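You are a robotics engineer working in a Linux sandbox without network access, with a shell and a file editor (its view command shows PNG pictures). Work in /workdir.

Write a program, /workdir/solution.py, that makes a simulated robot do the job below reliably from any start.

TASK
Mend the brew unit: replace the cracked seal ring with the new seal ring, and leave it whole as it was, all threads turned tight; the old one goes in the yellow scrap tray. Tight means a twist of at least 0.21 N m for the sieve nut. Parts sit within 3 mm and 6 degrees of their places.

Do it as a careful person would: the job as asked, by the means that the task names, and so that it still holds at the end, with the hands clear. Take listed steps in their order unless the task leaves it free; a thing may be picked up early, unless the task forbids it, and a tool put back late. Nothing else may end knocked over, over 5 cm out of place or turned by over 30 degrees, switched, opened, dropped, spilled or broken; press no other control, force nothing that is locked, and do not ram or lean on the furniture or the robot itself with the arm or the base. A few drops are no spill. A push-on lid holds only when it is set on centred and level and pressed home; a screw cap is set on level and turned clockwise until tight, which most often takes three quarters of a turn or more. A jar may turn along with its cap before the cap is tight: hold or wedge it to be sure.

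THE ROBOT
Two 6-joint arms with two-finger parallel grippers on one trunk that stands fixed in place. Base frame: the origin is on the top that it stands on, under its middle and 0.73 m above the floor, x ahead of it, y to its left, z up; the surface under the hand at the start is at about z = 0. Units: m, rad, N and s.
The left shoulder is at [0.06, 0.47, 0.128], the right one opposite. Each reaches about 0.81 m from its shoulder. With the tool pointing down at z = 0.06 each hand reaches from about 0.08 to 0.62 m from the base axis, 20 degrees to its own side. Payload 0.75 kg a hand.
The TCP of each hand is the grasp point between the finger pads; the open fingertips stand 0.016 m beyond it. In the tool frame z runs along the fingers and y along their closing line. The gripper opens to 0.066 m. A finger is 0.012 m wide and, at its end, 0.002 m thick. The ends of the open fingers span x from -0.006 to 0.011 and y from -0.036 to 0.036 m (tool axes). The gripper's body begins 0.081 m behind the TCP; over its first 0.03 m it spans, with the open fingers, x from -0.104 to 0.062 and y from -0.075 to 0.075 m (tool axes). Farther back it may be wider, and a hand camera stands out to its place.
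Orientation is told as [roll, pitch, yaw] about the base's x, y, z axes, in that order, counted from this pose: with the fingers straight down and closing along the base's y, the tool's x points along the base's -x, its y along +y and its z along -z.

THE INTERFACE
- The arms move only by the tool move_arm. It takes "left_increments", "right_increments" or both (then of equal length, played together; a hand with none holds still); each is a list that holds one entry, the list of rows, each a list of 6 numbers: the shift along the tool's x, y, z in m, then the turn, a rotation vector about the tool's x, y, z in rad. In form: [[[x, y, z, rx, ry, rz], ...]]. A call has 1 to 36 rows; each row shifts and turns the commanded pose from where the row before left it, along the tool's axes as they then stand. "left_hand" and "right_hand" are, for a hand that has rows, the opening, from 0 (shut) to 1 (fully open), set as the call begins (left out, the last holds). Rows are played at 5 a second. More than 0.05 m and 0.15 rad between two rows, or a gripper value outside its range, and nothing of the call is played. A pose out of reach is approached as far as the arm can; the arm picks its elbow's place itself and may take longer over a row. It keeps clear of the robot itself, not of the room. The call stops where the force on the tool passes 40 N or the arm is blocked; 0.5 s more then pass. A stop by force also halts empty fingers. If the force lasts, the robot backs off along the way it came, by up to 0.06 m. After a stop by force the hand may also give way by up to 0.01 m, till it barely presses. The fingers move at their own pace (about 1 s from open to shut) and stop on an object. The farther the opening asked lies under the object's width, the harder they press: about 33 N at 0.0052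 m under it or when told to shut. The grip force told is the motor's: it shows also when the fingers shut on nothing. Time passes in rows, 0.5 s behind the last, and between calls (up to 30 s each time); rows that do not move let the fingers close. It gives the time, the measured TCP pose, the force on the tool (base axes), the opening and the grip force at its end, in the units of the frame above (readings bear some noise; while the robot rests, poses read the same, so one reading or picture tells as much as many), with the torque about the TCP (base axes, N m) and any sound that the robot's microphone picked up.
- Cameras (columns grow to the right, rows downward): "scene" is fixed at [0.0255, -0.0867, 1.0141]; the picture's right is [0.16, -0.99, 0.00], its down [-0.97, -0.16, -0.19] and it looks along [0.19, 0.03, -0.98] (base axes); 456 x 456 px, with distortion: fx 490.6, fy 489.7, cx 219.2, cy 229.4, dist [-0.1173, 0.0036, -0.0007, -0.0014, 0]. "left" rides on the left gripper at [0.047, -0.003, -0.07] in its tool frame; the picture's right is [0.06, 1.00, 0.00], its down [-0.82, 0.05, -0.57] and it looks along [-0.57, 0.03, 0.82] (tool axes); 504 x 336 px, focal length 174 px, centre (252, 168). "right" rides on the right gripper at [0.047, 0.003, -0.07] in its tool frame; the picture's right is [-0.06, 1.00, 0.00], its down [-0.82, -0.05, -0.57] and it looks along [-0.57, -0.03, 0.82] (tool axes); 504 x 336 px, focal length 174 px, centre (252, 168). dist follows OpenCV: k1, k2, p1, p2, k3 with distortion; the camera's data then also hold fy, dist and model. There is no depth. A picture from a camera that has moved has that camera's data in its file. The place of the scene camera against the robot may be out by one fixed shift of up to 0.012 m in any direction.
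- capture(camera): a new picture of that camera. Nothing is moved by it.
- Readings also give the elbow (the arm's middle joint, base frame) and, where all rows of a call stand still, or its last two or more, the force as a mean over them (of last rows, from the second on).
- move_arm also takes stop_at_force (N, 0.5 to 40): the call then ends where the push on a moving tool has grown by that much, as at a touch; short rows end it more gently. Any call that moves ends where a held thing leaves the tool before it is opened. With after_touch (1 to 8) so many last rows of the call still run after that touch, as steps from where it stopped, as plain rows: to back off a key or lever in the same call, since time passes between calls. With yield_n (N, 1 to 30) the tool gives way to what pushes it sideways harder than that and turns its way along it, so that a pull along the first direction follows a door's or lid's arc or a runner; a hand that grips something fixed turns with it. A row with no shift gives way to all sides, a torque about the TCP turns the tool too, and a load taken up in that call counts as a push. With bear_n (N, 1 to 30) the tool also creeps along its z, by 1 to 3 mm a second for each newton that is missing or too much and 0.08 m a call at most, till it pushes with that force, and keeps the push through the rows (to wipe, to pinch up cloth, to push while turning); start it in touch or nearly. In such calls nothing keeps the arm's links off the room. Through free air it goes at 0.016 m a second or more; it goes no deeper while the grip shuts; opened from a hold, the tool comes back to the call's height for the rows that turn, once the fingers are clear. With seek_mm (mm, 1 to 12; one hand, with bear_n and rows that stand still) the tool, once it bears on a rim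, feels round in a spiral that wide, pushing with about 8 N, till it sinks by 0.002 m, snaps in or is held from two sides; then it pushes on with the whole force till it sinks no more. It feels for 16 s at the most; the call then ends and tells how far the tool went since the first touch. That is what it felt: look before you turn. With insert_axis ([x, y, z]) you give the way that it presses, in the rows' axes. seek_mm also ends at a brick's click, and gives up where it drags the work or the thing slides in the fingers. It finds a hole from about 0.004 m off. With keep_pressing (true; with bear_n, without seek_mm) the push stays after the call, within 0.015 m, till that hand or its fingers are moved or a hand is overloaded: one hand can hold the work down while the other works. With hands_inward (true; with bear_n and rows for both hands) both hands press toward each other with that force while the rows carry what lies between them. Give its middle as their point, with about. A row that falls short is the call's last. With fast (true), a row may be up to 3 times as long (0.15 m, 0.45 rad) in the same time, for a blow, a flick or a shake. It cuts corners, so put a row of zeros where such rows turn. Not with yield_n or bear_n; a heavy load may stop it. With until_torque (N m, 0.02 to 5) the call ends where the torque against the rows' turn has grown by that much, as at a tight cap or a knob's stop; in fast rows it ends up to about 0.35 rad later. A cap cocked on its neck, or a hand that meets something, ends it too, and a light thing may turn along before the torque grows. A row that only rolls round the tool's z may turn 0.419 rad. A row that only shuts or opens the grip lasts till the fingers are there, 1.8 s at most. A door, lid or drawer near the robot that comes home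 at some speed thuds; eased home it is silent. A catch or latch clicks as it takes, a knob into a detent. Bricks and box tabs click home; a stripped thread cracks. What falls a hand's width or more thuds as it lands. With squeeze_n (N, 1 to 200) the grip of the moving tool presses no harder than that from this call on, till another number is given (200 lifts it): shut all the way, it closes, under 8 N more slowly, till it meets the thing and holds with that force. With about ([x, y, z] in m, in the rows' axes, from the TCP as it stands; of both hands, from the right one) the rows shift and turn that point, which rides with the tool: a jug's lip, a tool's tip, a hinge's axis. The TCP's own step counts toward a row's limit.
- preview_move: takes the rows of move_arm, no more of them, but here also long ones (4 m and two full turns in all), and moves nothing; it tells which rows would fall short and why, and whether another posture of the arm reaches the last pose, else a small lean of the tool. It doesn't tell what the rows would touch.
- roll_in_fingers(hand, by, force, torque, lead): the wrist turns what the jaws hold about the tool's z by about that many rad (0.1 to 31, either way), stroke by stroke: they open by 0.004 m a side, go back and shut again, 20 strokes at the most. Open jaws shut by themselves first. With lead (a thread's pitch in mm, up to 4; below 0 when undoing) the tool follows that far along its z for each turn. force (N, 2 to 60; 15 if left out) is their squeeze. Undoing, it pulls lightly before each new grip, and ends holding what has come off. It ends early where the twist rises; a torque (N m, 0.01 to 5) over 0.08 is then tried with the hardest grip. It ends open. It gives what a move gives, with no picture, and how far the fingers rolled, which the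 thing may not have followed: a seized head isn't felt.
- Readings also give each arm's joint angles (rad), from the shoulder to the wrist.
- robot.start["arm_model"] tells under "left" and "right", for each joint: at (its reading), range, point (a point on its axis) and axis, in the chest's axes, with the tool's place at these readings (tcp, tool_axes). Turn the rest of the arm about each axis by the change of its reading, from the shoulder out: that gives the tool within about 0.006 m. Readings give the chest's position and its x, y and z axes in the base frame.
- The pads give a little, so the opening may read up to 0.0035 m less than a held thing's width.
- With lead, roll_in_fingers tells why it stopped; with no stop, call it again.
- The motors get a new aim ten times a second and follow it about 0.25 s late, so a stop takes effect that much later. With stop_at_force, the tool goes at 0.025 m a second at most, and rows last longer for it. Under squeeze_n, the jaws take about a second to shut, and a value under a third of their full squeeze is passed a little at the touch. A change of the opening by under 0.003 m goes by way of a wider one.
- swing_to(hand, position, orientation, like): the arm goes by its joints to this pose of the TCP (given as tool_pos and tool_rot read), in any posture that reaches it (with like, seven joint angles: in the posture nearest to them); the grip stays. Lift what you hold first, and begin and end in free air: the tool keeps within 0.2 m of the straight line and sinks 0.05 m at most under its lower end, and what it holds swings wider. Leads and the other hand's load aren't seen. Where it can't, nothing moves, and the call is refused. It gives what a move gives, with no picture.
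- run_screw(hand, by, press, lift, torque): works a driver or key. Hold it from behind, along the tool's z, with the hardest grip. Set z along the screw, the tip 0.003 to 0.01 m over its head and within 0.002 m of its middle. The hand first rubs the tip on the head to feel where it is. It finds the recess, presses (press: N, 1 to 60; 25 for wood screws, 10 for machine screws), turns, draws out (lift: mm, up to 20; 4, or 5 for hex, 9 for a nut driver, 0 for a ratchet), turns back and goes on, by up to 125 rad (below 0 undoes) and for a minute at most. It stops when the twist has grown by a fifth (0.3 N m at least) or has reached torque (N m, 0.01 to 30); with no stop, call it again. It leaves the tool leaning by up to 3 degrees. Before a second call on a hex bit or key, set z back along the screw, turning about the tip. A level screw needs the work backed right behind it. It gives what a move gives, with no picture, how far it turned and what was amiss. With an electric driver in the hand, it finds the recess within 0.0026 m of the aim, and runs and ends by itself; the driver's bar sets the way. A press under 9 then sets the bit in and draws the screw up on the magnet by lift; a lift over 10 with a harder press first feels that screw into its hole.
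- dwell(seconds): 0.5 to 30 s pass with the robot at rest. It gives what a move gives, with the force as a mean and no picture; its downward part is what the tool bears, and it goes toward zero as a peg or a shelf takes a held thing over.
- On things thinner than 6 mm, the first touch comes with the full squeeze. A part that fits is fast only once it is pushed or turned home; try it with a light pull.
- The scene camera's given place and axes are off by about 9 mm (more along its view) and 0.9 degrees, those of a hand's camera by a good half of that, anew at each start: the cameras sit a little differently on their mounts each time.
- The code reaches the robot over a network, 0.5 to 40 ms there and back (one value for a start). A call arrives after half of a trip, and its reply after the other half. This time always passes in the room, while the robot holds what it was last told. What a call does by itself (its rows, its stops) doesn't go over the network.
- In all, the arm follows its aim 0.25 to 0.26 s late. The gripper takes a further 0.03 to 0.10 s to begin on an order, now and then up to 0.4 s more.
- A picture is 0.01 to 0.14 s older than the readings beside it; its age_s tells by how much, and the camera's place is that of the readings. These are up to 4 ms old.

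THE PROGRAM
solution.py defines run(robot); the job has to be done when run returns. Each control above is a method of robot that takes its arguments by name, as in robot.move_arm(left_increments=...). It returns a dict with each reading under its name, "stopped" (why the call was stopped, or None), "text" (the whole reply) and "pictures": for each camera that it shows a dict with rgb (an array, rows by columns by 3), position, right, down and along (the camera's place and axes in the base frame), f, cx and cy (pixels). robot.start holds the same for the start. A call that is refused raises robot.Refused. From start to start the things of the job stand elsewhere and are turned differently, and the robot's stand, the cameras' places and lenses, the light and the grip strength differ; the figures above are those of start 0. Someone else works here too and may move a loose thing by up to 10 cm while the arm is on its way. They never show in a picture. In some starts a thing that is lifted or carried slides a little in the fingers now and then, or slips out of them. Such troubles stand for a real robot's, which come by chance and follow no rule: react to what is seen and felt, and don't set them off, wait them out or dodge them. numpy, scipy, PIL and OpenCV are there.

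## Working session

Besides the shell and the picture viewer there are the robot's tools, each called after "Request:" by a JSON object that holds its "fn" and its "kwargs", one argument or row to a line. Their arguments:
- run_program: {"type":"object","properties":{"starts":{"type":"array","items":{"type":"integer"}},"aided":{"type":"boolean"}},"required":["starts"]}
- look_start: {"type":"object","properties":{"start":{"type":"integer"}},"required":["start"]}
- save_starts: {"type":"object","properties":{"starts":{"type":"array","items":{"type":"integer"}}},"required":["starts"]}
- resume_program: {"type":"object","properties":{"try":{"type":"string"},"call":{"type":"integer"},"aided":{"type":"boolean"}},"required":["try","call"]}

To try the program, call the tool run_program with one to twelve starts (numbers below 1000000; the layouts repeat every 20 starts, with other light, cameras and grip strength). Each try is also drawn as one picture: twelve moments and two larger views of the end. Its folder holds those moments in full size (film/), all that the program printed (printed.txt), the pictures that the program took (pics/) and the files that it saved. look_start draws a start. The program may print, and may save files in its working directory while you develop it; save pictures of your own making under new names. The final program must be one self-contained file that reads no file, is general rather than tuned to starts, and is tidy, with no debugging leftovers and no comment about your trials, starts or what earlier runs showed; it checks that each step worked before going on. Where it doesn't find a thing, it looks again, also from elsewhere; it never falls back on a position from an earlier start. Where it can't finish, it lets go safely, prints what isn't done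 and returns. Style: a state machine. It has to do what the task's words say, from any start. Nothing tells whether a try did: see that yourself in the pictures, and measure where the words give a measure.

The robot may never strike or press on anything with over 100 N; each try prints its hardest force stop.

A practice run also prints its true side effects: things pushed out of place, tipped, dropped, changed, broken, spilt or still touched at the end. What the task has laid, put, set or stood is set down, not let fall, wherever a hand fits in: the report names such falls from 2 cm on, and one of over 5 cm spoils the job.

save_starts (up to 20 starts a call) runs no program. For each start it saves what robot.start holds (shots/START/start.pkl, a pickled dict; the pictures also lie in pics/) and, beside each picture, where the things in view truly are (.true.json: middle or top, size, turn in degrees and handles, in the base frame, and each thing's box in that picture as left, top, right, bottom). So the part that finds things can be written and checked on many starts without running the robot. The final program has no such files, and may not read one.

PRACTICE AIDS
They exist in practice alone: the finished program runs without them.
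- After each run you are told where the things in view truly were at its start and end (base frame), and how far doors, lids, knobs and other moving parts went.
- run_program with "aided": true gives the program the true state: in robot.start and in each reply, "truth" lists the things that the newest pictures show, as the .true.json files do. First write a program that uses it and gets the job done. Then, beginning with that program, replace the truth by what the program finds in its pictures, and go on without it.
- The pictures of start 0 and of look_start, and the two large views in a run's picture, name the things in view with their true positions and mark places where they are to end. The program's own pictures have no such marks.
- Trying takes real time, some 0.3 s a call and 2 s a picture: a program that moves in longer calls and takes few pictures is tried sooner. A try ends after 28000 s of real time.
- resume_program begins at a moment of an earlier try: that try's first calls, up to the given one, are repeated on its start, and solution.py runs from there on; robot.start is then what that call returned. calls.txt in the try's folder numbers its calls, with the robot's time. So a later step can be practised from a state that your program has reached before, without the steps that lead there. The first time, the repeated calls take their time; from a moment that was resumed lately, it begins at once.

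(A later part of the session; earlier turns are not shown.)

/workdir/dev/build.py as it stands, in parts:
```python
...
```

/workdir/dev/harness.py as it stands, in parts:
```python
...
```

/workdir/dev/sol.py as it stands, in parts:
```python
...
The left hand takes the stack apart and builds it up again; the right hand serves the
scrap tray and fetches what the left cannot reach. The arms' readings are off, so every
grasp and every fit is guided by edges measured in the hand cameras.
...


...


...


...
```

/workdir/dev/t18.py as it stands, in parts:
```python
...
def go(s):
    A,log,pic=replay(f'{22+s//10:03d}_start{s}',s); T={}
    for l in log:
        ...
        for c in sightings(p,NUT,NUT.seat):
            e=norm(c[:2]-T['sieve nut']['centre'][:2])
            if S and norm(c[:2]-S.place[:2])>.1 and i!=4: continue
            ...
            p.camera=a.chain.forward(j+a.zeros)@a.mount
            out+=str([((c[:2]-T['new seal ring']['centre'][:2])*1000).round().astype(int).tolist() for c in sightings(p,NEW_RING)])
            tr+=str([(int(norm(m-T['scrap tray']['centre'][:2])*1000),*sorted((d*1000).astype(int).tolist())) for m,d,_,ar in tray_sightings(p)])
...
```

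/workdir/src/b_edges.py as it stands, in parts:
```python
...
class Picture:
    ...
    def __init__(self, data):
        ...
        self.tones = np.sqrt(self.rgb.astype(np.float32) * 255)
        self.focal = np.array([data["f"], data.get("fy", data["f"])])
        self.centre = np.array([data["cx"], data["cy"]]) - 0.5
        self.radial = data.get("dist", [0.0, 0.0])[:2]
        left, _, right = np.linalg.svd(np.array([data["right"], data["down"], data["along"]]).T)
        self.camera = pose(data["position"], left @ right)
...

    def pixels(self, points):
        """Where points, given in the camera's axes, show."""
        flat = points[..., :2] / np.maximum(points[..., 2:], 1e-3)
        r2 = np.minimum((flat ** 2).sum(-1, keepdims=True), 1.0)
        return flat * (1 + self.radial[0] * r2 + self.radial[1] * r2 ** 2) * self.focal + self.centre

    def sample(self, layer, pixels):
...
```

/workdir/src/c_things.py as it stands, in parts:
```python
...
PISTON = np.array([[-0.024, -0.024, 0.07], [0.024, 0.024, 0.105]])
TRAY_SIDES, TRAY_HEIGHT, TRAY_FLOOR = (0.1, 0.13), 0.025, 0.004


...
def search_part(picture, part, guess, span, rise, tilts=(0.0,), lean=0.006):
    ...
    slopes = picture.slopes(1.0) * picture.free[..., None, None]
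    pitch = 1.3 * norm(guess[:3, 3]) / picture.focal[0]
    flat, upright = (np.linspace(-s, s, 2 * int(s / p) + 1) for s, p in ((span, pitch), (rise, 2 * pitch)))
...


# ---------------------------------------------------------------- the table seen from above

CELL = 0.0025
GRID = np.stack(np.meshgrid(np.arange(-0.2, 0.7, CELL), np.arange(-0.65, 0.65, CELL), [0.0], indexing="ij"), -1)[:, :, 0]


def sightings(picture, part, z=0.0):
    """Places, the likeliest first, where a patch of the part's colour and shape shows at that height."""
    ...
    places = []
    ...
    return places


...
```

View /workdir/v/s.png

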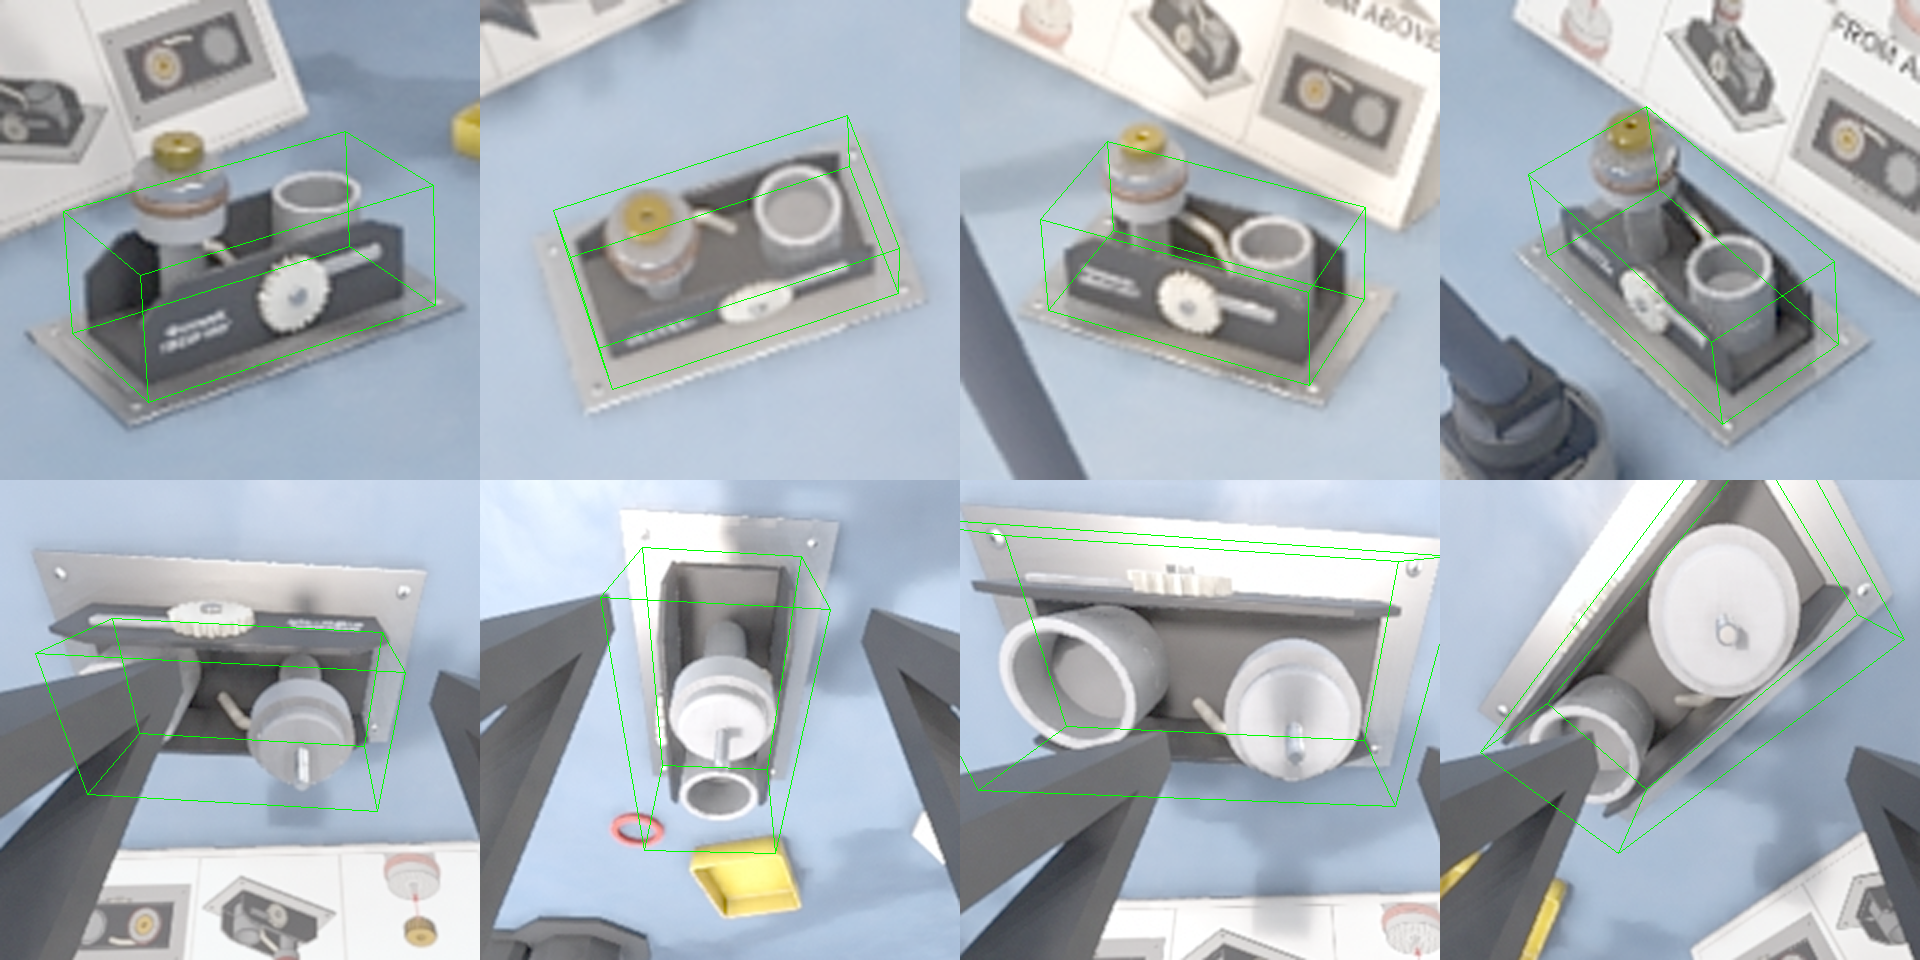

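```bash
cd /workdir && python3 - <<'E'
s=open('src/b_edges.py').read()
s=s.replace('''        self.focal = np.array([data["f"], data.get("fy", data["f"])])
''','''        self.focal = data["f"]
''').replace('''        self.radial = data.get("dist", [0.0, 0.0])[:2]
''','').replace('''        flat = points[..., :2] / np.maximum(points[..., 2:], 1e-3)
        r2 = np.minimum((flat ** 2).sum(-1, keepdims=True), 1.0)
        return flat * (1 + self.radial[0] * r2 + self.radial[1] * r2 ** 2) * self.focal + self.centre
''','''        return points[..., :2] / np.maximum(points[..., 2:], 1e-3) * self.focal + self.centre
''')
open('src/b_edges.py','w').write(s)
s=open('src/c_things.py').read()
s=s.replace('picture.focal[0]','picture.focal')
s=s[:s.index('# ---------------------------------------------------------------- the table seen')]+'''# ---------------------------------------------------------------- the table seen from above

CELL = 0.0025
GRID = np.moveaxis(np.mgrid[-0.2:0.7:CELL, -0.65:0.65:CELL, 0:1][..., 0], 0, -1)


def cell_of(points):
    index = np.round((points[..., :2] - GRID[0, 0, :2]) / CELL).astype(int)
    return tuple(np.moveaxis(np.clip(index, 0, np.array(GRID.shape[:2]) - 1), -1, 0))


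def outside(corners, points):
    """How far points lie outside the rectangle that spans the corners; inside it is below zero."""
    low, high = corners.min(0)[:2], corners.max(0)[:2]
    return np.maximum(low - points[..., :2], points[..., :2] - high).max(-1)


def likeness(colours, colour, body, around):
    """How well, up to 1, a shape of that colour fits at each cell."""
    votes = np.where(colours == colour, 0.5, -0.5) * (colours != HIDDEN)
    return cv2.filter2D(votes, -1, body / body.sum() - around / around.sum())


def sightings(picture, part, z):
    """Places, the likeliest first, where a patch of the part's colour and shape shows at that height."""
    r = np.hypot(*np.mgrid[-17:18, -17:18]) * CELL
    score = likeness(picture.colours_at(GRID + UP * (z + 0.7 * part.height)), part.colour,
                     (r >= part.bore) & (r <= part.radius),
                     (r < part.bore - 0.006) | (np.abs(r - part.radius - 0.01) < 0.004))
    places = []
    while score.max() > 0.45 and len(places) < 6:
        places.append(GRID.reshape(-1, 3)[score.argmax()] + UP * z)
        score[norm(GRID[..., :2] - places[-1][:2]) < 0.03] = 0
    return places


def find_tray(picture):
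    """The tray's frame, or None."""
    rim, foot = (picture.colours_at(GRID + UP * z) for z in TRAY[::-1, 2])
    colours = np.where(rim == YELLOW, foot, rim)
    best, frame = 0.7, None
    for yaw in np.arange(0, np.pi, 0.1) if (colours == YELLOW).sum() > 1000 else ():
        beyond = outside(TRAY, (GRID[:85, :85] - GRID[42, 42]) @ rot(UP * yaw))
        score = likeness(colours, YELLOW, beyond < 0, (beyond > 0.002) & (beyond < 0.015))
        if score.max() > best:
            best, frame = score.max(), pose(GRID.reshape(-1, 3)[score.argmax()], rot(UP * yaw))
    return frame


def hand_points():
    """Points on the hand's undersides, from the TCP, with the fingers down and at no yaw."""
    levels = [(-0.017, -0.012, 0.008, 0.04), (0.0, -0.014, 0.016, 0.052), (0.02, -0.02, 0.03, 0.075),
              (0.055, -0.07, 0.035, 0.03), (0.081, -0.062, 0.104, 0.075), (0.085, 0.104, 0.135, 0.03)]
    return np.array([(x, y, z) for z, back, front, half in levels
                     for x in np.linspace(back, front, int((front - back) / 0.02) + 2)
                     for y in np.linspace(-half, half, int(half / 0.01) + 2)])


class Table:
    """What is known of the table top: where it was seen bare, where the loose things lie and how high it all stands."""

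    HAND = hand_points()
    MARGINS = np.arange(0, 0.036, 0.005)

    def __init__(self, unit):
        self.unit = unit
        self.bare = np.zeros(GRID.shape[:2], bool)
        self.parts = {}
        self.tray = None

    def fixed_heights(self):
        """Heights of the unit and the mast; what else hides the table is taken to rise steeply from its edge."""
        local = apply(inv(self.unit), GRID)
        known = self.bare | (outside(PLATE, local) < 0.02) | (norm(GRID) < 0.08)
        if self.tray is not None:
            known |= outside(TRAY, apply(inv(self.tray), GRID)) < 0.015
        heights = 1.75 * CELL * cv2.distanceTransform((~known).astype(np.uint8), cv2.DIST_L2, 5)
        for area, height in ((outside(PLATE, local) < 0, PLATE_TOP), (outside(HOUSING, local) < 0.004, 0.07),
                             (norm(local) < NEW_RING.radius, STUD_TOP), (norm(GRID) < 0.052, 0.05),
                             (norm(GRID) < 0.038, 0.1), (outside(MAST, GRID) < 0, 1.0)):
            heights[area] = height
        return heights

    def locate(self, picture, part):
        """The frame of a part that lies on the table in this picture, or None."""
        low = self.fixed_heights() < 0.06
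        for place in sightings(picture, part, 0.0):
            if low[cell_of(place)]:
                fit = search_part(picture, part, inv(picture.camera) @ pose(place), 0.006, 0.004)
                if fit.share > 0.55:
                    return picture.camera @ fit.frame
        return None

    def update(self, picture, parts):
        """Take in a picture: more of the bare table, and the places of the tray and of these parts."""
        bare = picture.colours_at(GRID) == TABLE
        self.bare |= bare
        for part in parts:
            frame = self.locate(picture, part)
            if frame is not None:
                self.parts[part] = frame
        tray = find_tray(picture)
        if tray is not None:
            self.tray = tray

    def relief(self, without=None):
        """The heights of all things but one part, widened by each of the margins."""
        heights = self.fixed_heights()
        if self.tray is not None:
            beyond = outside(TRAY, apply(inv(self.tray), GRID))
            heights[beyond < 0.001] = np.where(beyond < -0.004, TRAY_FLOOR, TRAY[1, 2])[beyond < 0.001]
        for part, frame in self.parts.items():
            heights[norm(GRID[..., :2] - frame[:2, 3]) < part.radius + 0.004] = 0 if part is without else part.height
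        sizes = 2 * np.round(self.MARGINS / CELL).astype(int) + 1
        return np.stack([cv2.dilate(heights, cv2.getStructuringElement(cv2.MORPH_ELLIPSE, (size, size)))
                         for size in sizes], -1)

    def lowest(self, relief, places, yaw):
        """How low the TCP may go at each place, for each of the margins."""
        points = places[..., None, :] + self.HAND @ rot(UP * yaw).T
        return (relief[cell_of(points)] - self.HAND[:, 2:]).max(-2)

    def room(self, relief, places, yaw):
        """How much room the hand has to its sides with the TCP at each place; below zero it touches something."""
        return np.r_[-0.02, self.MARGINS][(self.lowest(relief, places, yaw) <= places[..., 2:]).sum(-1)]
'''
s=s.replace('''TRAY_SIDES, TRAY_HEIGHT, TRAY_FLOOR = (0.1, 0.13), 0.025, 0.004
''','''STUD_TOP = 0.118
TRAY = np.array([[-0.05, -0.065, 0.0], [0.05, 0.065, 0.025]])
TRAY_FLOOR = 0.004
MAST = np.array([[-0.2, -0.022], [0.018, 0.022]])
''')
open('src/c_things.py','w').write(s)
E
python3 dev/build.py; cd dev; cat > t20.py <<'E'
from off import *
import time,sys
from multiprocessing import Pool
def go(s):
    A,log,pic=replay(f'{22+s//10:03d}_start{s}',s); T={}
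    for l in log:
        for t in l['truth']: T[t['name']]=t
    S=Survey([A['left'],A['right']],[*T['sieve nut']['centre'][:2],0]); P=[]
    for i in (4,5,2,3,0,1):
        a,p=pic(i); P.append((a,a.joints,p))
        for c in sightings(p,NUT,NUT.seat):
            if norm(c[:2]-S.place[:2])>.1: continue
            f=search_unit(p,inv(p.camera)@pose([c[0],c[1],0],rot(UP*S.place[2])),.2)
            if f.share>.78: S.add(a,f); break
    tb=Table(S.unit); W=S.unit@inv(pose([*T['sieve nut']['centre'][:2],0])); ring=apply(W,T['new seal ring']['centre'])-UP*.004; tray=apply(W,T['scrap tray']['centre'])
    for a,j,p in P: p.camera=a.chain.forward(j+a.zeros)@a.mount; tb.bare|=p.colours_at(GRID)==TABLE
    out=f'{s} '; tr=''; low=tb.fixed_heights()<.06; t0=time.time()
    for a,j,p in P:
        for part in (NEW_RING,OLD_RING,SIEVE,NUT):
          for c in sightings(p,part,0):
            if not low[cell_of(c)]: continue
            f=search_part(p,part,inv(p.camera)@pose(c),.006,.004); e=(p.camera@f.frame)[:3,3]-ring
            out+=f' {(e*1000).round().astype(int).tolist() if part is NEW_RING else part.name+str(c[:2])}:{f.share:.2f}'
        t=find_tray(p); tr+=' -' if t is None else f" {norm(t[:2,3]-tray[:2])*1000:.0f}/{np.degrees(wrap(2*(unrot(t[:3,:3])[2]+np.pi/2-np.radians(T['scrap tray']['yaw'])))/2):.0f}"
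    for a,j,p in P: tb.update(p,[NEW_RING])
    t1=time.time(); r=tb.relief(); t2=time.time()
    im=cv2.applyColorMap((np.sqrt(np.clip(r[...,0]/.3,0,1))*255).astype(np.uint8),cv2.COLORMAP_JET)[::-1,::-1,::-1]
    return out+'\n    tray'+tr+f'  {t1-t0:.1f} {t2-t1:.2f}',lab(im,str(s)),tb
R=Pool(2).map(go,eval(sys.argv[1]))
for o,_,_ in R: print(o)
sheet([r[1] for r in R],5,'/workdir/v/s.png',.7); pickle.dump([r[2] for r in R],open('tables.pkl','wb'))
E
OMP_NUM_THREADS=1 python3 t20.py "range(20)"
```

```text
0  [-2, -4, -5]:0.66 sieve[ 0.7  -0.62]:0.17 nut[ 0.28 -0.3 ]:0.56 nut[ 0.24 -0.18]:0.52 [-1, -5, -6]:0.99 nut[ 0.24 -0.18]:0.58 [-3, -1, -2]:0.97 sieve[-0.2   0.05]:0.13 sieve[-0.2  -0.14]:0.14 sieve[-0.2  0. ]:0.11 sieve[-0.2  -0.09]:0.11 sieve[-0.2  -0.04]:0.12 nut[0.28 0.19]:0.60 nut[0.29 0.22]:0.54 nut[ 0.24 -0.19]:0.42 nut[0.37 0.58]:0.34 nut[ 0.32 -0.16]:0.40 [-1, -2, -1]:1.00 sieve[ 0.49 -0.11]:0.43 nut[0.67 0.29]:0.68 nut[0.55 0.29]:0.67 nut[ 0.24 -0.19]:0.42 nut[ 0.28 -0.3 ]:0.42 [-1, -6, -4]:0.83 sieve[ 0.27 -0.08]:0.61 sieve[0.46 0.27]:0.36 sieve[0.09 0.39]:0.24 nut[ 0.28 -0.04]:0.57 nut[ 0.53 -0.1 ]:0.54 nut[0.39 0.41]:0.37 nut[ 0.36 -0.29]:0.57 nut[ 0.28 -0.31]:0.59 [2, 0, -4]:0.77 sieve[-0.2  -0.14]:0.13 sieve[0.26 0.24]:0.48 sieve[-0.2  -0.27]:0.12 nut[0.39 0.4 ]:0.35 nut[0.62 0.37]:0.53 nut[0.28 0.31]:0.63 nut[0.28 0.27]:0.59 nut[0.53 0.32]:0.46 nut[ 0.33 -0.16]:0.48
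    tray 4/-2 - - 4/-2 4/-2 5/-2  5.5 0.08
1  sieve[-0.08 -0.59]:0.40 nut[ 0.24 -0.08]:0.46 nut[ 0.26 -0.2 ]:0.57 [-1, 1, 3]:0.93 sieve[ 0.7  -0.18]:0.47 nut[ 0.26 -0.2 ]:0.48 [-3, -1, -2]:0.95 sieve[ 0.41 -0.11]:0.35 nut[0.22 0.26]:0.60 nut[0.22 0.3 ]:0.54 nut[ 0.33 -0.07]:0.55 nut[ 0.24 -0.08]:0.44 nut[ 0.34 -0.18]:0.39 sieve[ 0.41 -0.11]:0.36 nut[0.61 0.27]:0.58 nut[0.23 0.25]:0.44 nut[0.24 0.28]:0.47 nut[ 0.33 -0.07]:0.46 [-1, -6, -3]:0.61 sieve[ 0.21 -0.02]:0.71 sieve[ 0.7  -0.57]:0.22 sieve[0.45 0.27]:0.27 sieve[0.09 0.39]:0.29 nut[ 0.26 -0.21]:0.54 nut[ 0.24 -0.08]:0.51 nut[ 0.33 -0.2 ]:0.66 [-2, -1, 0]:0.68 sieve[0.21 0.25]:0.48 sieve[0.17 0.  ]:0.47 sieve[0.49 0.35]:0.36 sieve[0.19 0.31]:0.59 nut[0.58 0.36]:0.50 nut[0.21 0.33]:0.44 nut[0.21 0.39]:0.59 nut[0.51 0.33]:0.46 nut[0.59 0.39]:0.60 nut[ 0.26 -0.19]:0.48
    tray 5/-1 - 0/-1 3/-1 4/-1 0/-1  5.4 0.08
2  [0, -4, -3]:0.83 sieve[0.52 0.21]:0.32 sieve[ 0.41 -0.59]:0.18 sieve[ 0.15 -0.57]:0.19 nut[0.37 0.13]:0.40 nut[ 0.45 -0.19]:0.47 nut[ 0.37 -0.17]:0.51 nut[ 0.38 -0.08]:0.40 [0, -1, -4]:0.99 nut[0.38 0.14]:0.51 nut[0.46 0.45]:0.33 nut[ 0.38 -0.06]:0.45 nut[ 0.47 -0.08]:0.50 [0, -3, -1]:0.98 sieve[0.35 0.24]:0.44 sieve[ 0.57 -0.17]:0.33 sieve[0.45 0.53]:0.14 nut[0.47 0.44]:0.41 nut[0.38 0.29]:0.65 nut[0.37 0.26]:0.66 nut[0.47 0.54]:0.00 nut[ 0.45 -0.18]:0.47 [0, -5, -1]:0.97 sieve[0.28 0.18]:0.47 sieve[ 0.57 -0.17]:0.37 nut[0.62 0.21]:0.65 nut[ 0.37 -0.16]:0.51 nut[ 0.48 -0.07]:0.48 nut[ 0.46 -0.18]:0.54 nut[ 0.39 -0.06]:0.53 [-3, -3, -5]:0.78 sieve[ 0.34 -0.02]:0.80 sieve[0.15 0.31]:0.12 sieve[0.52 0.21]:0.30 sieve[ 0.7 -0.3]:0.41 nut[0.37 0.02]:0.47 nut[ 0.45 -0.2 ]:0.46 nut[ 0.38 -0.05]:0.62 nut[ 0.37 -0.18]:0.54 [-4, 2, -2]:0.70 sieve[0.35 0.25]:0.61 sieve[0.34 0.31]:0.54 sieve[0.28 0.19]:0.45 sieve[0.45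 0.46]:0.34 nut[0.37 0.39]:0.56 nut[0.61 0.27]:0.57 nut[0.36 0.34]:0.65 nut[ 0.37 -0.16]:0.44 nut[ 0.39 -0.05]:0.49 nut[ 0.46 -0.06]:0.48
    tray - - 3/-3 5/-3 5/-3 -  5.8 0.08
3  [-1, -1, -2]:0.71 sieve[-0.16  0.18]:0.14 nut[ 0.29 -0.35]:0.49 nut[ 0.27 -0.22]:0.51 nut[ 0.37 -0.33]:0.62 nut[ 0.34 -0.2 ]:0.44 [0, 0, 0]:0.98 sieve[ 0.51 -0.05]:0.51 nut[0.36 0.08]:0.49 nut[0.41 0.59]:0.54 nut[0.43 0.41]:0.53 nut[0.39 0.07]:0.50 nut[0.51 0.61]:0.44 [-1, 1, -5]:0.91 sieve[0.51 0.65]:0.26 sieve[ 0.51 -0.05]:0.33 sieve[0.54 0.65]:0.24 nut[0.35 0.2 ]:0.60 nut[0.36 0.23]:0.56 nut[ 0.27 -0.22]:0.45 nut[ 0.35 -0.21]:0.37 nut[0.42 0.58]:0.32 nut[0.44 0.42]:0.37 [-1, -2, -5]:0.92 sieve[ 0.51 -0.05]:0.45 nut[0.65 0.36]:0.50 nut[ 0.27 -0.23]:0.40 nut[ 0.29 -0.34]:0.43 nut[ 0.34 -0.21]:0.42 [-2, 0, -2]:0.58 sieve[ 0.32 -0.08]:0.47 sieve[ 0.39 -0.65]:0.18 sieve[0.54 0.33]:0.35 sieve[0.02 0.39]:0.22 sieve[0.09 0.39]:0.25 nut[ 0.35 -0.05]:0.53 nut[0.43 0.41]:0.40 nut[ 0.33 -0.2 ]:0.56 nut[ 0.27 -0.21]:0.63 [4, -2, -6]:0.68 sieve[0.01 0.23]:0.12 sieve[0.43 0.61]:0.27 sieve[0.47 0.62]:0.26 sieve[-0.02  0.11]:0.40 nut[0.36 0.32]:0.65 nut[0.35 0.27]:0.50 nut[0.65 0.41]:0.46 nut[0.44 0.4 ]:0.40 nut[0.42 0.56]:0.50 nut[ 0.29 -0.33]:0.37
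    tray 4/-1 - - 6/-1 4/-1 5/-1  5.6 0.08
4  [0, -7, -7]:0.59 sieve[ 0.18 -0.61]:0.00 sieve[ 0.15 -0.49]:0.39 nut[ 0.33 -0.11]:0.47 nut[ 0.37 -0.23]:0.59 nut[ 0.44 -0.2 ]:0.59 [-1, -6, -6]:0.95 sieve[0.45 0.03]:0.34 nut[0.36 0.15]:0.55 nut[ 0.39 -0.08]:0.59 nut[0.43 0.46]:0.28 [-4, -2, -4]:0.91 sieve[0.44 0.46]:0.26 sieve[ 0.09 -0.08]:0.08 sieve[0.34 0.25]:0.48 nut[0.52 0.46]:0.44 nut[0.37 0.3 ]:0.60 nut[0.35 0.27]:0.62 nut[ 0.4  -0.09]:0.44 nut[ 0.32 -0.12]:0.55 [-4, -4, 0]:0.99 sieve[ 0.59 -0.01]:0.31 sieve[0.45 0.03]:0.34 nut[ 0.37 -0.23]:0.52 nut[ 0.32 -0.12]:0.52 nut[ 0.4  -0.09]:0.51 nut[0.63 0.45]:0.51 [0, -9, -4]:0.81 sieve[ 0.33 -0.02]:0.78 sieve[0.45 0.02]:0.37 sieve[ 0.14 -0.49]:0.26 sieve[0.09 0.39]:0.23 sieve[-0.15 -0.62]:0.28 nut[0.35 0.02]:0.54 nut[ 0.37 -0.25]:0.53 nut[ 0.44 -0.22]:0.51 [3, -1, -5]:0.69 sieve[0.45 0.03]:0.42 sieve[-0.02  0.16]:0.14 sieve[0.33 0.31]:0.46 sieve[0.44 0.44]:0.26 sieve[0.34 0.24]:0.52 nut[0.35 0.33]:0.56 nut[0.36 0.38]:0.59 nut[ 0.44 -0.19]:0.47 nut[ 0.37 -0.22]:0.43 nut[ 0.4  -0.08]:0.54
    tray 5/2 - 3/2 5/2 13/2 7/2  5.7 0.08
5  [1, -3, -4]:0.64 sieve[0.52 0.16]:0.34 nut[ 0.18 -0.32]:0.55 nut[ 0.26 -0.32]:0.48 nut[ 0.25 -0.18]:0.46 nut[ 0.17 -0.19]:0.49 sieve[0.55 0.19]:0.46 sieve[ 0.49 -0.05]:0.47 nut[0.29 0.42]:0.41 nut[ 0.18 -0.32]:0.50 nut[ 0.17 -0.19]:0.59 [480, 714, 0]:0.42 sieve[ 0.44 -0.03]:0.31 sieve[ 0.29 -0.03]:0.43 nut[0.15 0.19]:0.60 nut[0.15 0.22]:0.47 nut[0.36 0.4 ]:0.56 nut[0.3  0.37]:0.44 nut[ 0.17 -0.2 ]:0.44 sieve[0.49 0.13]:0.56 sieve[ 0.29 -0.03]:0.43 nut[0.16 0.18]:0.50 nut[ 0.18 -0.31]:0.45 nut[ 0.26 -0.3 ]:0.48 nut[ 0.17 -0.2 ]:0.38 nut[ 0.25 -0.19]:0.41 nut[0.17 0.2 ]:0.46 [-1, -7, -2]:0.77 sieve[ 0.15 -0.08]:0.65 sieve[0.27 0.34]:0.32 sieve[-0.15 -0.62]:0.32 sieve[ 0.14 -0.46]:0.43 nut[ 0.14 -0.05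]:0.53 nut[0.54 0.44]:0.31 nut[ 0.26 -0.33]:0.65 [-1, -2, 0]:0.95 sieve[0.14 0.32]:0.75 sieve[0.01 0.24]:0.19 sieve[0.22 0.53]:0.13 sieve[0.28 0.6 ]:0.29 nut[0.14 0.27]:0.54 nut[0.29 0.56]:0.53 nut[0.28 0.5 ]:0.40 nut[ 0.18 -0.3 ]:0.50
    tray 3/3 - - 3/3 8/3 3/3  5.7 0.08
6  [-1, -1, -5]:0.90 sieve[ 0.13 -0.45]:0.42 nut[ 0.09 -0.25]:0.57 nut[ 0.1  -0.11]:0.51 nut[ 0.15 -0.21]:0.42 [0, 3, -2]:0.98 sieve[ 0.7  -0.11]:0.60 sieve[0.33 0.28]:0.39 sieve[ 0.13 -0.44]:0.27 nut[ 0.09 -0.25]:0.46 nut[ 0.09 -0.1 ]:0.52 nut[0.35 0.4 ]:0.36 [1, 1, -3]:0.59 sieve[ 0.42 -0.09]:0.31 nut[0.39 0.31]:0.57 nut[0.48 0.32]:0.66 nut[0.35 0.39]:0.44 nut[0.22 0.18]:0.60 nut[0.22 0.21]:0.47 [1, 1, -5]:0.96 sieve[ 0.42 -0.09]:0.34 sieve[ 0.7  -0.29]:0.24 nut[0.23 0.17]:0.58 nut[ 0.1  -0.11]:0.38 nut[ 0.15 -0.2 ]:0.42 [-1, -5, -2]:0.88 sieve[ 0.21 -0.09]:0.64 sieve[0.33 0.27]:0.32 sieve[ 0.7  -0.39]:0.41 sieve[0.47 0.31]:0.22 nut[ 0.22 -0.06]:0.57 nut[ 0.09 -0.27]:0.54 nut[ 0.09 -0.11]:0.51 nut[ 0.46 -0.07]:0.60 [2, 0, -3]:0.70 sieve[ 0.08 -0.39]:0.23 sieve[0.22 0.23]:0.62 sieve[ 0.02 -0.39]:0.24 nut[0.47 0.39]:0.49 nut[0.38 0.33]:0.31 nut[0.22 0.3 ]:0.66 nut[0.22 0.26]:0.54 nut[0.48 0.42]:0.54
    tray 1/-3 4/-3 2/-3 - 11/-3 -  5.3 0.09
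7  [-2, -1, -6]:0.97 sieve[ 0.62 -0.58]:0.22 nut[ 0.37 -0.27]:0.46 nut[ 0.43 -0.23]:0.49 nut[ 0.31 -0.15]:0.53 [-1, 1, -3]:0.99 sieve[ 0.63 -0.01]:0.51 sieve[0.37 0.  ]:0.41 nut[0.32 0.15]:0.42 nut[0.4  0.46]:0.44 [0, 3, -2]:0.58 sieve[-0.2   0.05]:0.12 sieve[-0.2  -0.02]:0.13 sieve[0.27 0.24]:0.62 nut[0.55 0.45]:0.62 nut[0.3 0.3]:0.63 nut[0.29 0.26]:0.63 nut[0.47 0.43]:0.49 nut[ 0.31 -0.16]:0.42 [0, 2, -3]:0.98 sieve[ 0.51 -0.01]:0.26 sieve[0.37 0.  ]:0.45 nut[ 0.31 -0.15]:0.42 nut[ 0.38 -0.12]:0.54 nut[ 0.43 -0.21]:0.51 [-4, 0, -1]:0.73 sieve[ 0.27 -0.01]:0.67 sieve[-0.09 -0.58]:0.32 sieve[0.41 0.38]:0.30 nut[ 0.37 -0.11]:0.54 [2, 1, -3]:0.88 sieve[0.02 0.25]:0.18 sieve[0.01 0.19]:0.13 sieve[0.28 0.25]:0.47 sieve[0.37 0.  ]:0.41 sieve[0.27 0.31]:0.59 nut[0.29 0.34]:0.60 nut[0.29 0.39]:0.44 nut[ 0.35 -0.24]:0.46 nut[ 0.37 -0.11]:0.53
    tray 3/1 - 2/1 - 5/1 -  4.8 0.08
8  [0, -2, -3]:0.75 sieve[0.57 0.01]:0.33 nut[ 0.43 -0.03]:0.54 [-2, 0, -4]:0.98 sieve[ 0.07 -0.39]:0.37 sieve[0.56 0.01]:0.41 nut[0.36 0.14]:0.58 nut[ 0.35 -0.03]:0.57 nut[ 0.43 -0.14]:0.69 nut[ 0.43 -0.03]:0.48 [-2, -1, -1]:0.89 sieve[0.15 0.31]:0.07 sieve[ 0.08 -0.08]:0.08 sieve[0.18 0.4 ]:0.20 sieve[0.32 0.24]:0.48 sieve[0.44 0.46]:0.36 nut[0.35 0.26]:0.59 nut[0.36 0.29]:0.57 nut[ 0.35 -0.14]:0.58 nut[ 0.43 -0.13]:0.55 [-3, 0, -2]:0.97 sieve[ 0.32 -0.56]:0.32 sieve[0.56 0.01]:0.40 nut[ 0.43 -0.03]:0.52 nut[ 0.35 -0.14]:0.40 nut[ 0.43 -0.13]:0.57 nut[ 0.35 -0.03]:0.49 [2, -7, -4]:0.64 sieve[ 0.33 -0.02]:0.78 sieve[0.55 0.37]:0.33 nut[0.35 0.02]:0.51 nut[ 0.44 -0.16]:0.51 nut[ 0.36 -0.16]:0.62 [1, 1, -2]:0.56 sieve[0.27 0.61]:0.09 sieve[0.2  0.13]:0.14 sieve[0.12 0.21]:0.08 sieve[0.44 0.46]:0.42 sieve[0.33 0.24]:0.53 sieve[0.35 0.31]:0.64 nut[0.34 0.34]:0.49 nut[0.35 0.39]:0.54 nut[ 0.35 -0.14]:0.44 nut[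 0.36 -0.02]:0.44 nut[ 0.43 -0.02]:0.53
    tray - 2/-1 4/-1 4/-1 7/-1 -  5.3 0.08
9  [-1, -2, -3]:0.74 nut[ 0.28 -0.08]:0.48 nut[ 0.28 -0.17]:0.49 nut[ 0.38 -0.18]:0.54 [-2, -1, -1]:0.97 sieve[ 0.63 -0.02]:0.56 nut[ 0.39 -0.09]:0.54 nut[0.35 0.45]:0.32 nut[ 0.27 -0.16]:0.62 [-2, 1, 0]:0.89 sieve[0.33 0.65]:0.17 sieve[0.34 0.55]:0.15 sieve[ 0.7  -0.08]:0.15 sieve[ 0.7  -0.11]:0.18 nut[0.35 0.45]:0.46 nut[0.51 0.43]:0.50 nut[0.23 0.26]:0.59 nut[0.23 0.29]:0.57 nut[0.43 0.4 ]:0.51 [-2, 2, -3]:0.89 sieve[ 0.7  -0.09]:0.20 sieve[ 0.7  -0.01]:0.21 sieve[0.64 0.15]:0.57 nut[ 0.28 -0.08]:0.49 nut[ 0.27 -0.16]:0.42 nut[ 0.39 -0.09]:0.48 nut[ 0.39 -0.17]:0.52 nut[0.23 0.25]:0.42 [1, -2, -3]:0.56 sieve[ 0.22 -0.02]:0.63 sieve[ 0.12 -0.44]:0.43 sieve[-0.08 -0.61]:0.23 sieve[0.38 0.36]:0.38 nut[ 0.28 -0.07]:0.51 nut[ 0.28 -0.17]:0.49 [-2, 3, -6]:0.70 sieve[0.22 0.39]:0.61 sieve[0.23 0.3 ]:0.53 nut[0.22 0.37]:0.71 nut[0.22 0.33]:0.43 nut[ 0.27 -0.16]:0.51 nut[0.34 0.43]:0.24 nut[ 0.28 -0.07]:0.49
    tray 4/1 - 2/1 2/1 7/1 1/1  5.7 0.08
10  [0, -3, -3]:0.64 sieve[ 0.15 -0.48]:0.46 sieve[ 0.7  -0.47]:0.36 sieve[ 0.15 -0.45]:0.45 sieve[0.38 0.2 ]:0.33 nut[ 0.26 -0.16]:0.53 nut[ 0.3 -0.3]:0.60 [-1, -1, -2]:0.97 sieve[ 0.66 -0.29]:0.55 sieve[ 0.7  -0.36]:0.32 nut[ 0.22 -0.27]:0.49 [-2, -2, -3]:0.92 sieve[ 0.39 -0.18]:0.38 nut[0.21 0.22]:0.50 nut[0.21 0.19]:0.56 nut[ 0.33 -0.18]:0.43 nut[ 0.26 -0.16]:0.51 [0, -3, -1]:0.94 nut[0.53 0.19]:0.69 nut[0.23 0.18]:0.56 nut[0.45 0.2 ]:0.62 nut[ 0.25 -0.16]:0.53 [1, -7, -3]:0.73 [552, -359, 5]:0.43 sieve[ 0.21 -0.09]:0.55 sieve[-0.09 -0.46]:0.31 sieve[ 0.59 -0.47]:0.41 nut[ 0.21 -0.06]:0.53 nut[ 0.3  -0.32]:0.45 nut[ 0.43 -0.18]:0.51 nut[ 0.26 -0.16]:0.57 nut[ 0.22 -0.29]:0.54 [-3, 0, -2]:0.63 sieve[ 0.54 -0.17]:0.27 sieve[ 0.7  -0.34]:0.18 sieve[0.18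 0.24]:0.55 sieve[0.31 0.6 ]:0.35 sieve[ 0.17 -0.05]:0.43 nut[0.5  0.28]:0.54 nut[0.42 0.24]:0.49 nut[0.2  0.27]:0.46 nut[0.2  0.31]:0.54 nut[ 0.25 -0.16]:0.36
    tray 4/-1 - - 4/5 9/-1 3/-1  5.8 0.08
11  [0, -3, -3]:0.88 sieve[ 0.38 -0.65]:0.00 sieve[ 0.28 -0.65]:0.00 sieve[ 0.64 -0.6 ]:0.14 nut[0.35 0.13]:0.34 nut[ 0.37 -0.11]:0.44 nut[ 0.45 -0.24]:0.60 nut[ 0.37 -0.23]:0.46 [0, -1, -3]:0.98 nut[0.37 0.14]:0.51 nut[0.45 0.45]:0.50 nut[ 0.37 -0.11]:0.46 nut[ 0.46 -0.23]:0.50 [0, -2, -2]:0.95 sieve[0.33 0.24]:0.61 sieve[ 0.49 -0.06]:0.34 sieve[0.47 0.23]:0.24 nut[0.36 0.29]:0.72 nut[0.35 0.25]:0.57 nut[0.45 0.44]:0.40 nut[ 0.45 -0.22]:0.40 nut[0.54 0.35]:0.61 nut[ 0.46 -0.11]:0.45 [0, -3, -3]:0.96 sieve[ 0.49 -0.06]:0.39 nut[0.68 0.37]:0.69 nut[ 0.46 -0.12]:0.49 nut[ 0.37 -0.11]:0.46 nut[ 0.37 -0.22]:0.37 [1, -6, -5]:0.65 sieve[ 0.33 -0.02]:0.73 sieve[0.48 0.32]:0.30 sieve[ 0.12 -0.48]:0.43 nut[0.35 0.02]:0.54 nut[ 0.45 -0.25]:0.47 nut[ 0.38 -0.1 ]:0.60 [2, 5, -3]:0.63 sieve[0.33 0.25]:0.58 sieve[0.35 0.31]:0.65 sieve[ 0.01 -0.39]:0.21 sieve[0.32 0.31]:0.47 nut[0.64 0.45]:0.41 nut[0.54 0.39]:0.40 nut[0.35 0.34]:0.59 nut[0.36 0.39]:0.66 nut[0.56 0.42]:0.44
    tray 3/3 - 4/1 2/1 7/1 -  5.6 0.08
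12  [0, -1, -3]:0.98 sieve[ 0.61 -0.57]:0.18 sieve[ 0.43 -0.57]:0.25 sieve[-0.04 -0.02]:0.47 nut[0.35 0.14]:0.37 nut[ 0.36 -0.15]:0.57 nut[ 0.28 -0.02]:0.57 nut[ 0.28 -0.14]:0.49 [0, -1, -5]:0.99 nut[0.37 0.15]:0.53 nut[ 0.28 -0.02]:0.48 nut[0.43 0.47]:0.34 nut[ 0.36 -0.03]:0.50 [1, 0, -2]:0.65 sieve[0.33 0.26]:0.55 sieve[-0.14 -0.17]:0.15 nut[0.59 0.38]:0.60 nut[0.35 0.27]:0.57 nut[0.36 0.31]:0.49 nut[0.56 0.49]:0.32 nut[ 0.36 -0.13]:0.47 nut[ 0.28 -0.13]:0.50 [1, 0, -2]:0.98 sieve[ 0.53 -0.05]:0.40 nut[ 0.36 -0.13]:0.52 nut[ 0.28 -0.13]:0.55 nut[ 0.36 -0.03]:0.54 [2, -6, -5]:0.60 sieve[ 0.34 -0.01]:0.77 sieve[0.5  0.32]:0.28 sieve[ 0.15 -0.57]:0.26 sieve[ 0.22 -0.65]:0.00 nut[ 0.28 -0.03]:0.56 nut[0.36 0.03]:0.51 nut[ 0.36 -0.04]:0.57 nut[ 0.36 -0.16]:0.52 [-3, -1, 0]:0.55 sieve[0.33 0.26]:0.48 sieve[0.32 0.33]:0.58 sieve[ 0.03 -0.39]:0.21 sieve[0.44 0.48]:0.31 sieve[0.35 0.33]:0.61 sieve[0.11 0.65]:0.55 nut[0.48 0.48]:0.40 nut[0.59 0.43]:0.57 nut[0.67 0.36]:0.44 nut[0.34 0.36]:0.49 nut[0.35 0.41]:0.56
    tray 3/3 - 0/3 0/3 8/1 3/1  5.7 0.08
13  [-3, -4, -3]:0.61 sieve[0.38 0.11]:0.27 sieve[-0.15 -0.59]:0.27 nut[ 0.22 -0.17]:0.47 nut[ 0.21 -0.29]:0.59 nut[ 0.28 -0.3 ]:0.59 [-3, -2, -3]:0.97 sieve[0.38 0.11]:0.29 nut[ 0.22 -0.17]:0.51 nut[0.3  0.54]:0.32 nut[0.33 0.36]:0.24 [-1, 0, -2]:0.94 sieve[0.15 0.65]:0.29 sieve[0.23 0.1 ]:0.51 nut[0.2  0.12]:0.50 nut[0.2  0.15]:0.56 nut[ 0.22 -0.17]:0.46 sieve[0.7  0.43]:0.37 sieve[ 0.38 -0.28]:0.43 nut[0.22 0.11]:0.48 nut[0.57 0.39]:0.53 nut[ 0.21 -0.29]:0.48 nut[ 0.29 -0.29]:0.57 [0, -6, -4]:0.67 sieve[0.02 0.38]:0.23 sieve[0.08 0.39]:0.26 nut[ 0.2  -0.12]:0.52 nut[0.57 0.4 ]:0.25 nut[ 0.21 -0.3 ]:0.54 nut[0.33 0.37]:0.33 nut[ 0.42 -0.29]:0.58 sieve[0.22 0.65]:0.39 sieve[0.18 0.65]:0.44 sieve[0.61 0.65]:0.33 sieve[ 0.38 -0.27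]:0.39 nut[0.19 0.2 ]:0.66 nut[0.19 0.24]:0.66 nut[0.43 0.13]:0.49 nut[ 0.29 -0.29]:0.35 nut[ 0.22 -0.17]:0.48
    tray 4/-1 - - 4/-1 6/-1 2/-1  5.3 0.08
14  [-1, -2, -4]:0.80 sieve[0.1  0.17]:0.17 sieve[-0.07 -0.03]:0.44 nut[0.36 0.13]:0.51 nut[ 0.34 -0.07]:0.47 nut[ 0.41 -0.2 ]:0.62 [-1, -1, -3]:0.98 sieve[ 0.14 -0.44]:0.30 sieve[ 0.51 -0.04]:0.36 nut[0.37 0.15]:0.54 nut[0.43 0.46]:0.29 nut[ 0.35 -0.06]:0.59 nut[ 0.43 -0.08]:0.53 nut[ 0.42 -0.12]:0.43 [-1, -4, -1]:0.97 sieve[ 0.09 -0.08]:0.05 sieve[ 0.66 -0.05]:0.30 sieve[ 0.02 -0.13]:0.03 sieve[ 0.52 -0.04]:0.37 sieve[0.33 0.25]:0.53 nut[0.36 0.3 ]:0.71 nut[0.35 0.26]:0.59 nut[ 0.33 -0.17]:0.47 nut[ 0.41 -0.18]:0.38 nut[ 0.43 -0.07]:0.43 nut[ 0.35 -0.07]:0.48 [-1, -5, 1]:0.97 sieve[ 0.52 -0.04]:0.41 nut[ 0.41 -0.18]:0.51 nut[ 0.43 -0.08]:0.49 nut[ 0.33 -0.17]:0.47 nut[ 0.35 -0.07]:0.51 [2, -5, -7]:0.63 sieve[ 0.34 -0.02]:0.80 sieve[ 0.21 -0.62]:0.00 sieve[0.56 0.33]:0.39 nut[0.36 0.03]:0.54 nut[ 0.41 -0.2 ]:0.53 nut[ 0.35 -0.06]:0.62 [-9, 8, -3]:0.63 sieve[0.32 0.27]:0.47 sieve[0.34 0.33]:0.69 sieve[0.43 0.48]:0.39 sieve[0.26 0.02]:0.45 sieve[0.26 0.21]:0.53 nut[0.34 0.37]:0.50 nut[0.34 0.41]:0.57 nut[0.65 0.44]:0.54 nut[0.49 0.5 ]:0.35 nut[0.57 0.5 ]:0.49 nut[ 0.43 -0.06]:0.53
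    tray - - 3/3 4/3 3/3 9/3  5.6 0.08
15  [-3, -4, -6]:0.70 sieve[ 0.16 -0.57]:0.21 sieve[ 0.28 -0.57]:0.16 sieve[ 0.63 -0.55]:0.13 nut[ 0.24 -0.29]:0.59 nut[ 0.22 -0.14]:0.38 [0, -2, -8]:0.90 nut[ 0.22 -0.14]:0.47 nut[0.37 0.47]:0.25 nut[ 0.17 -0.24]:0.47 [-1, -1, 1]:0.97 sieve[-0.2   0.05]:0.24 sieve[-0.2  -0.07]:0.13 sieve[-0.2  -0.02]:0.14 sieve[-0.2   0.01]:0.13 nut[0.28 0.31]:0.59 nut[0.28 0.27]:0.72 nut[0.37 0.46]:0.47 nut[ 0.29 -0.18]:0.50 nut[ 0.23 -0.15]:0.60 [-2, -2, -4]:0.92 sieve[ 0.44 -0.07]:0.40 nut[0.29 0.26]:0.46 nut[ 0.17 -0.24]:0.44 nut[ 0.3  -0.19]:0.57 nut[ 0.22 -0.15]:0.48 [5, -11, -6]:0.90 sieve[ 0.27 -0.01]:0.54 sieve[0.02 0.38]:0.22 sieve[0.08 0.39]:0.24 nut[ 0.25 -0.31]:0.59 nut[ 0.23 -0.15]:0.47 nut[ 0.18 -0.27]:0.57 [-7, -1, 0]:0.55 sieve[0.26 0.26]:0.47 sieve[-0.2 -0.1]:0.16 sieve[0.24 0.32]:0.63 sieve[0.27 0.32]:0.63 sieve[-0.2  -0.16]:0.14 sieve[-0.2  -0.23]:0.19 nut[0.57 0.43]:0.46 nut[0.26 0.35]:0.60 nut[0.26 0.41]:0.32 nut[0.59 0.45]:0.56 nut[0.5  0.39]:0.41
    tray 4/1 - - 3/1 11/1 6/1  5.7 0.08
16  [0, -4, -8]:0.74 sieve[ 0.15 -0.56]:0.17 sieve[ 0.4  -0.64]:0.00 nut[ 0.34 -0.28]:0.49 nut[ 0.3  -0.16]:0.52 [-1, -5, -7]:0.93 nut[0.3  0.14]:0.48 nut[0.38 0.46]:0.25 [-3, -2, -1]:0.98 sieve[-0.2  -0.15]:0.12 sieve[-0.2   0.05]:0.13 sieve[-0.2  -0.01]:0.12 sieve[-0.2 -0.1]:0.11 sieve[-0.2  -0.07]:0.10 sieve[-0.2   0.02]:0.12 nut[0.29 0.29]:0.66 nut[0.28 0.26]:0.63 nut[0.5  0.37]:0.51 nut[ 0.29 -0.17]:0.48 nut[ 0.38 -0.14]:0.51 nut[ 0.41 -0.24]:0.40 [-2, -3, -3]:1.00 sieve[ 0.49 -0.05]:0.35 sieve[0.13 0.42]:0.26 nut[ 0.3  -0.17]:0.54 nut[ 0.34 -0.28]:0.56 nut[ 0.38 -0.14]:0.51 nut[ 0.39 -0.18]:0.44 [4, -3, -6]:0.89 sieve[ 0.28 -0.02]:0.53 sieve[0.42 0.32]:0.23 sieve[-0.13 -0.59]:0.27 nut[ 0.41 -0.26]:0.52 nut[ 0.37 -0.12]:0.51 [-6, 3, -7]:0.73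 sieve[-0.2  -0.13]:0.12 sieve[-0.2 -0.3]:0.12 sieve[0.27 0.26]:0.52 sieve[-0.2  -0.26]:0.10 sieve[-0.2  -0.21]:0.11 nut[0.27 0.33]:0.51 nut[0.59 0.46]:0.53 nut[0.27 0.37]:0.49 nut[0.49 0.4 ]:0.51 nut[ 0.33 -0.27]:0.51
    tray 3/-2 - 2/4 - 6/-2 5/-2  5.6 0.08
17  [-1, -8, -8]:0.78 sieve[0.44 0.21]:0.35 nut[ 0.3  -0.23]:0.64 nut[ 0.3  -0.08]:0.46 [-1, -4, -7]:0.96 nut[0.29 0.14]:0.43 nut[0.38 0.46]:0.25 nut[ 0.24 -0.17]:0.51 [0, -3, 0]:0.90 sieve[0.7  0.54]:0.48 sieve[0.7  0.62]:0.21 sieve[0.7  0.65]:0.16 sieve[0.38 0.45]:0.34 sieve[0.7  0.58]:0.37 nut[0.27 0.26]:0.59 nut[0.27 0.3 ]:0.65 nut[0.47 0.46]:0.41 nut[ 0.31 -0.22]:0.41 [1, -5, 1]:0.94 sieve[ 0.49 -0.17]:0.40 nut[0.52 0.21]:0.69 nut[0.62 0.2 ]:0.74 nut[ 0.37 -0.13]:0.52 nut[ 0.24 -0.17]:0.49 nut[ 0.3  -0.08]:0.49 [5, -3, -5]:0.81 sieve[ 0.26 -0.02]:0.53 sieve[0.58 0.23]:0.19 sieve[0.08 0.38]:0.25 nut[ 0.3  -0.07]:0.47 nut[ 0.31 -0.23]:0.53 [-5, 1, -1]:0.70 sieve[0.24 0.25]:0.49 sieve[0.23 0.31]:0.62 sieve[-0.15  0.45]:0.55 sieve[0.2  0.01]:0.42 sieve[0.2  0.19]:0.57 nut[0.51 0.27]:0.47 nut[0.6 0.3]:0.38 nut[0.25 0.39]:0.57 nut[0.25 0.34]:0.56 nut[0.61 0.32]:0.60
    tray 5/-1 - 3/-1 5/-1 4/-1 4/-1  5.4 0.08
18  [-1, -2, -1]:0.64 sieve[ 0.7  -0.59]:0.16 sieve[ 0.21 -0.58]:0.19 nut[0.35 0.14]:0.46 nut[ 0.32 -0.14]:0.47 nut[ 0.44 -0.24]:0.54 nut[ 0.37 -0.27]:0.54 nut[ 0.39 -0.12]:0.49 nut[0.36 0.15]:0.60 nut[ 0.44 -0.23]:0.48 nut[ 0.39 -0.11]:0.53 [2, -3, -1]:1.00 sieve[0.35 0.24]:0.66 sieve[ 0.51 -0.04]:0.38 nut[0.48 0.38]:0.70 nut[0.34 0.27]:0.70 nut[0.35 0.3 ]:0.72 nut[0.42 0.45]:0.46 nut[ 0.32 -0.15]:0.49 [4, -5, -2]:1.00 sieve[ 0.51 -0.04]:0.37 sieve[ 0.14 -0.45]:0.28 sieve[ 0.35 -0.62]:0.29 nut[ 0.32 -0.15]:0.52 nut[ 0.45 -0.22]:0.53 nut[ 0.4  -0.12]:0.45 [2, -3, -2]:0.54 sieve[ 0.32 -0.02]:0.73 sieve[0.4  0.32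]:0.29 sieve[-0.16 -0.39]:0.19 nut[0.35 0.03]:0.47 nut[ 0.44 -0.24]:0.53 nut[ 0.37 -0.27]:0.51 nut[ 0.38 -0.11]:0.60 [-7, 5, -1]:0.68 sieve[0.32 0.27]:0.49 sieve[0.25 0.02]:0.42 sieve[0.24 0.2 ]:0.47 sieve[0.3  0.34]:0.60 sieve[0.34 0.44]:0.44 nut[0.41 0.49]:0.37 nut[0.33 0.37]:0.37
    tray 6/3 - 5/3 8/3 4/3 -  5.4 0.08
19  sieve[-0.07 -0.58]:0.32 sieve[-0.15 -0.58]:0.30 nut[ 0.27 -0.18]:0.53 nut[ 0.31 -0.3 ]:0.57 nut[ 0.38 -0.28]:0.53 sieve[ 0.7  -0.34]:0.46 nut[0.34 0.36]:0.28 [-1, 1, -3]:0.98 sieve[0.17 0.65]:0.42 sieve[0.26 0.65]:0.30 sieve[0.43 0.2 ]:0.34 sieve[0.14 0.49]:0.31 nut[0.22 0.12]:0.54 nut[0.22 0.15]:0.49 nut[0.34 0.35]:0.46 nut[ 0.28 -0.18]:0.40 nut[ 0.36 -0.16]:0.48 nut[0.51 0.21]:0.65 nut[0.62 0.2 ]:0.69 nut[0.23 0.1 ]:0.55 nut[ 0.28 -0.18]:0.38 [2, -4, 3]:0.70 sieve[0.58 0.22]:0.22 sieve[ 0.7  -0.48]:0.28 sieve[ 0.14 -0.49]:0.35 nut[ 0.21 -0.12]:0.67 nut[0.59 0.39]:0.35 nut[0.35 0.36]:0.32 nut[ 0.35 -0.16]:0.56 nut[ 0.32 -0.31]:0.62 sieve[0.27 0.65]:0.46 sieve[0.17 0.65]:0.39 sieve[-0.12  0.43]:0.43 sieve[ 0.7  -0.34]:0.14 sieve[ 0.7  -0.18]:0.27 nut[0.59 0.29]:0.50 nut[0.51 0.27]:0.49 nut[0.21 0.19]:0.47 nut[0.21 0.24]:0.65 nut[ 0.38 -0.26]:0.55
    tray 5/1 - - 5/1 10/1 2/1  5.3 0.08
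```

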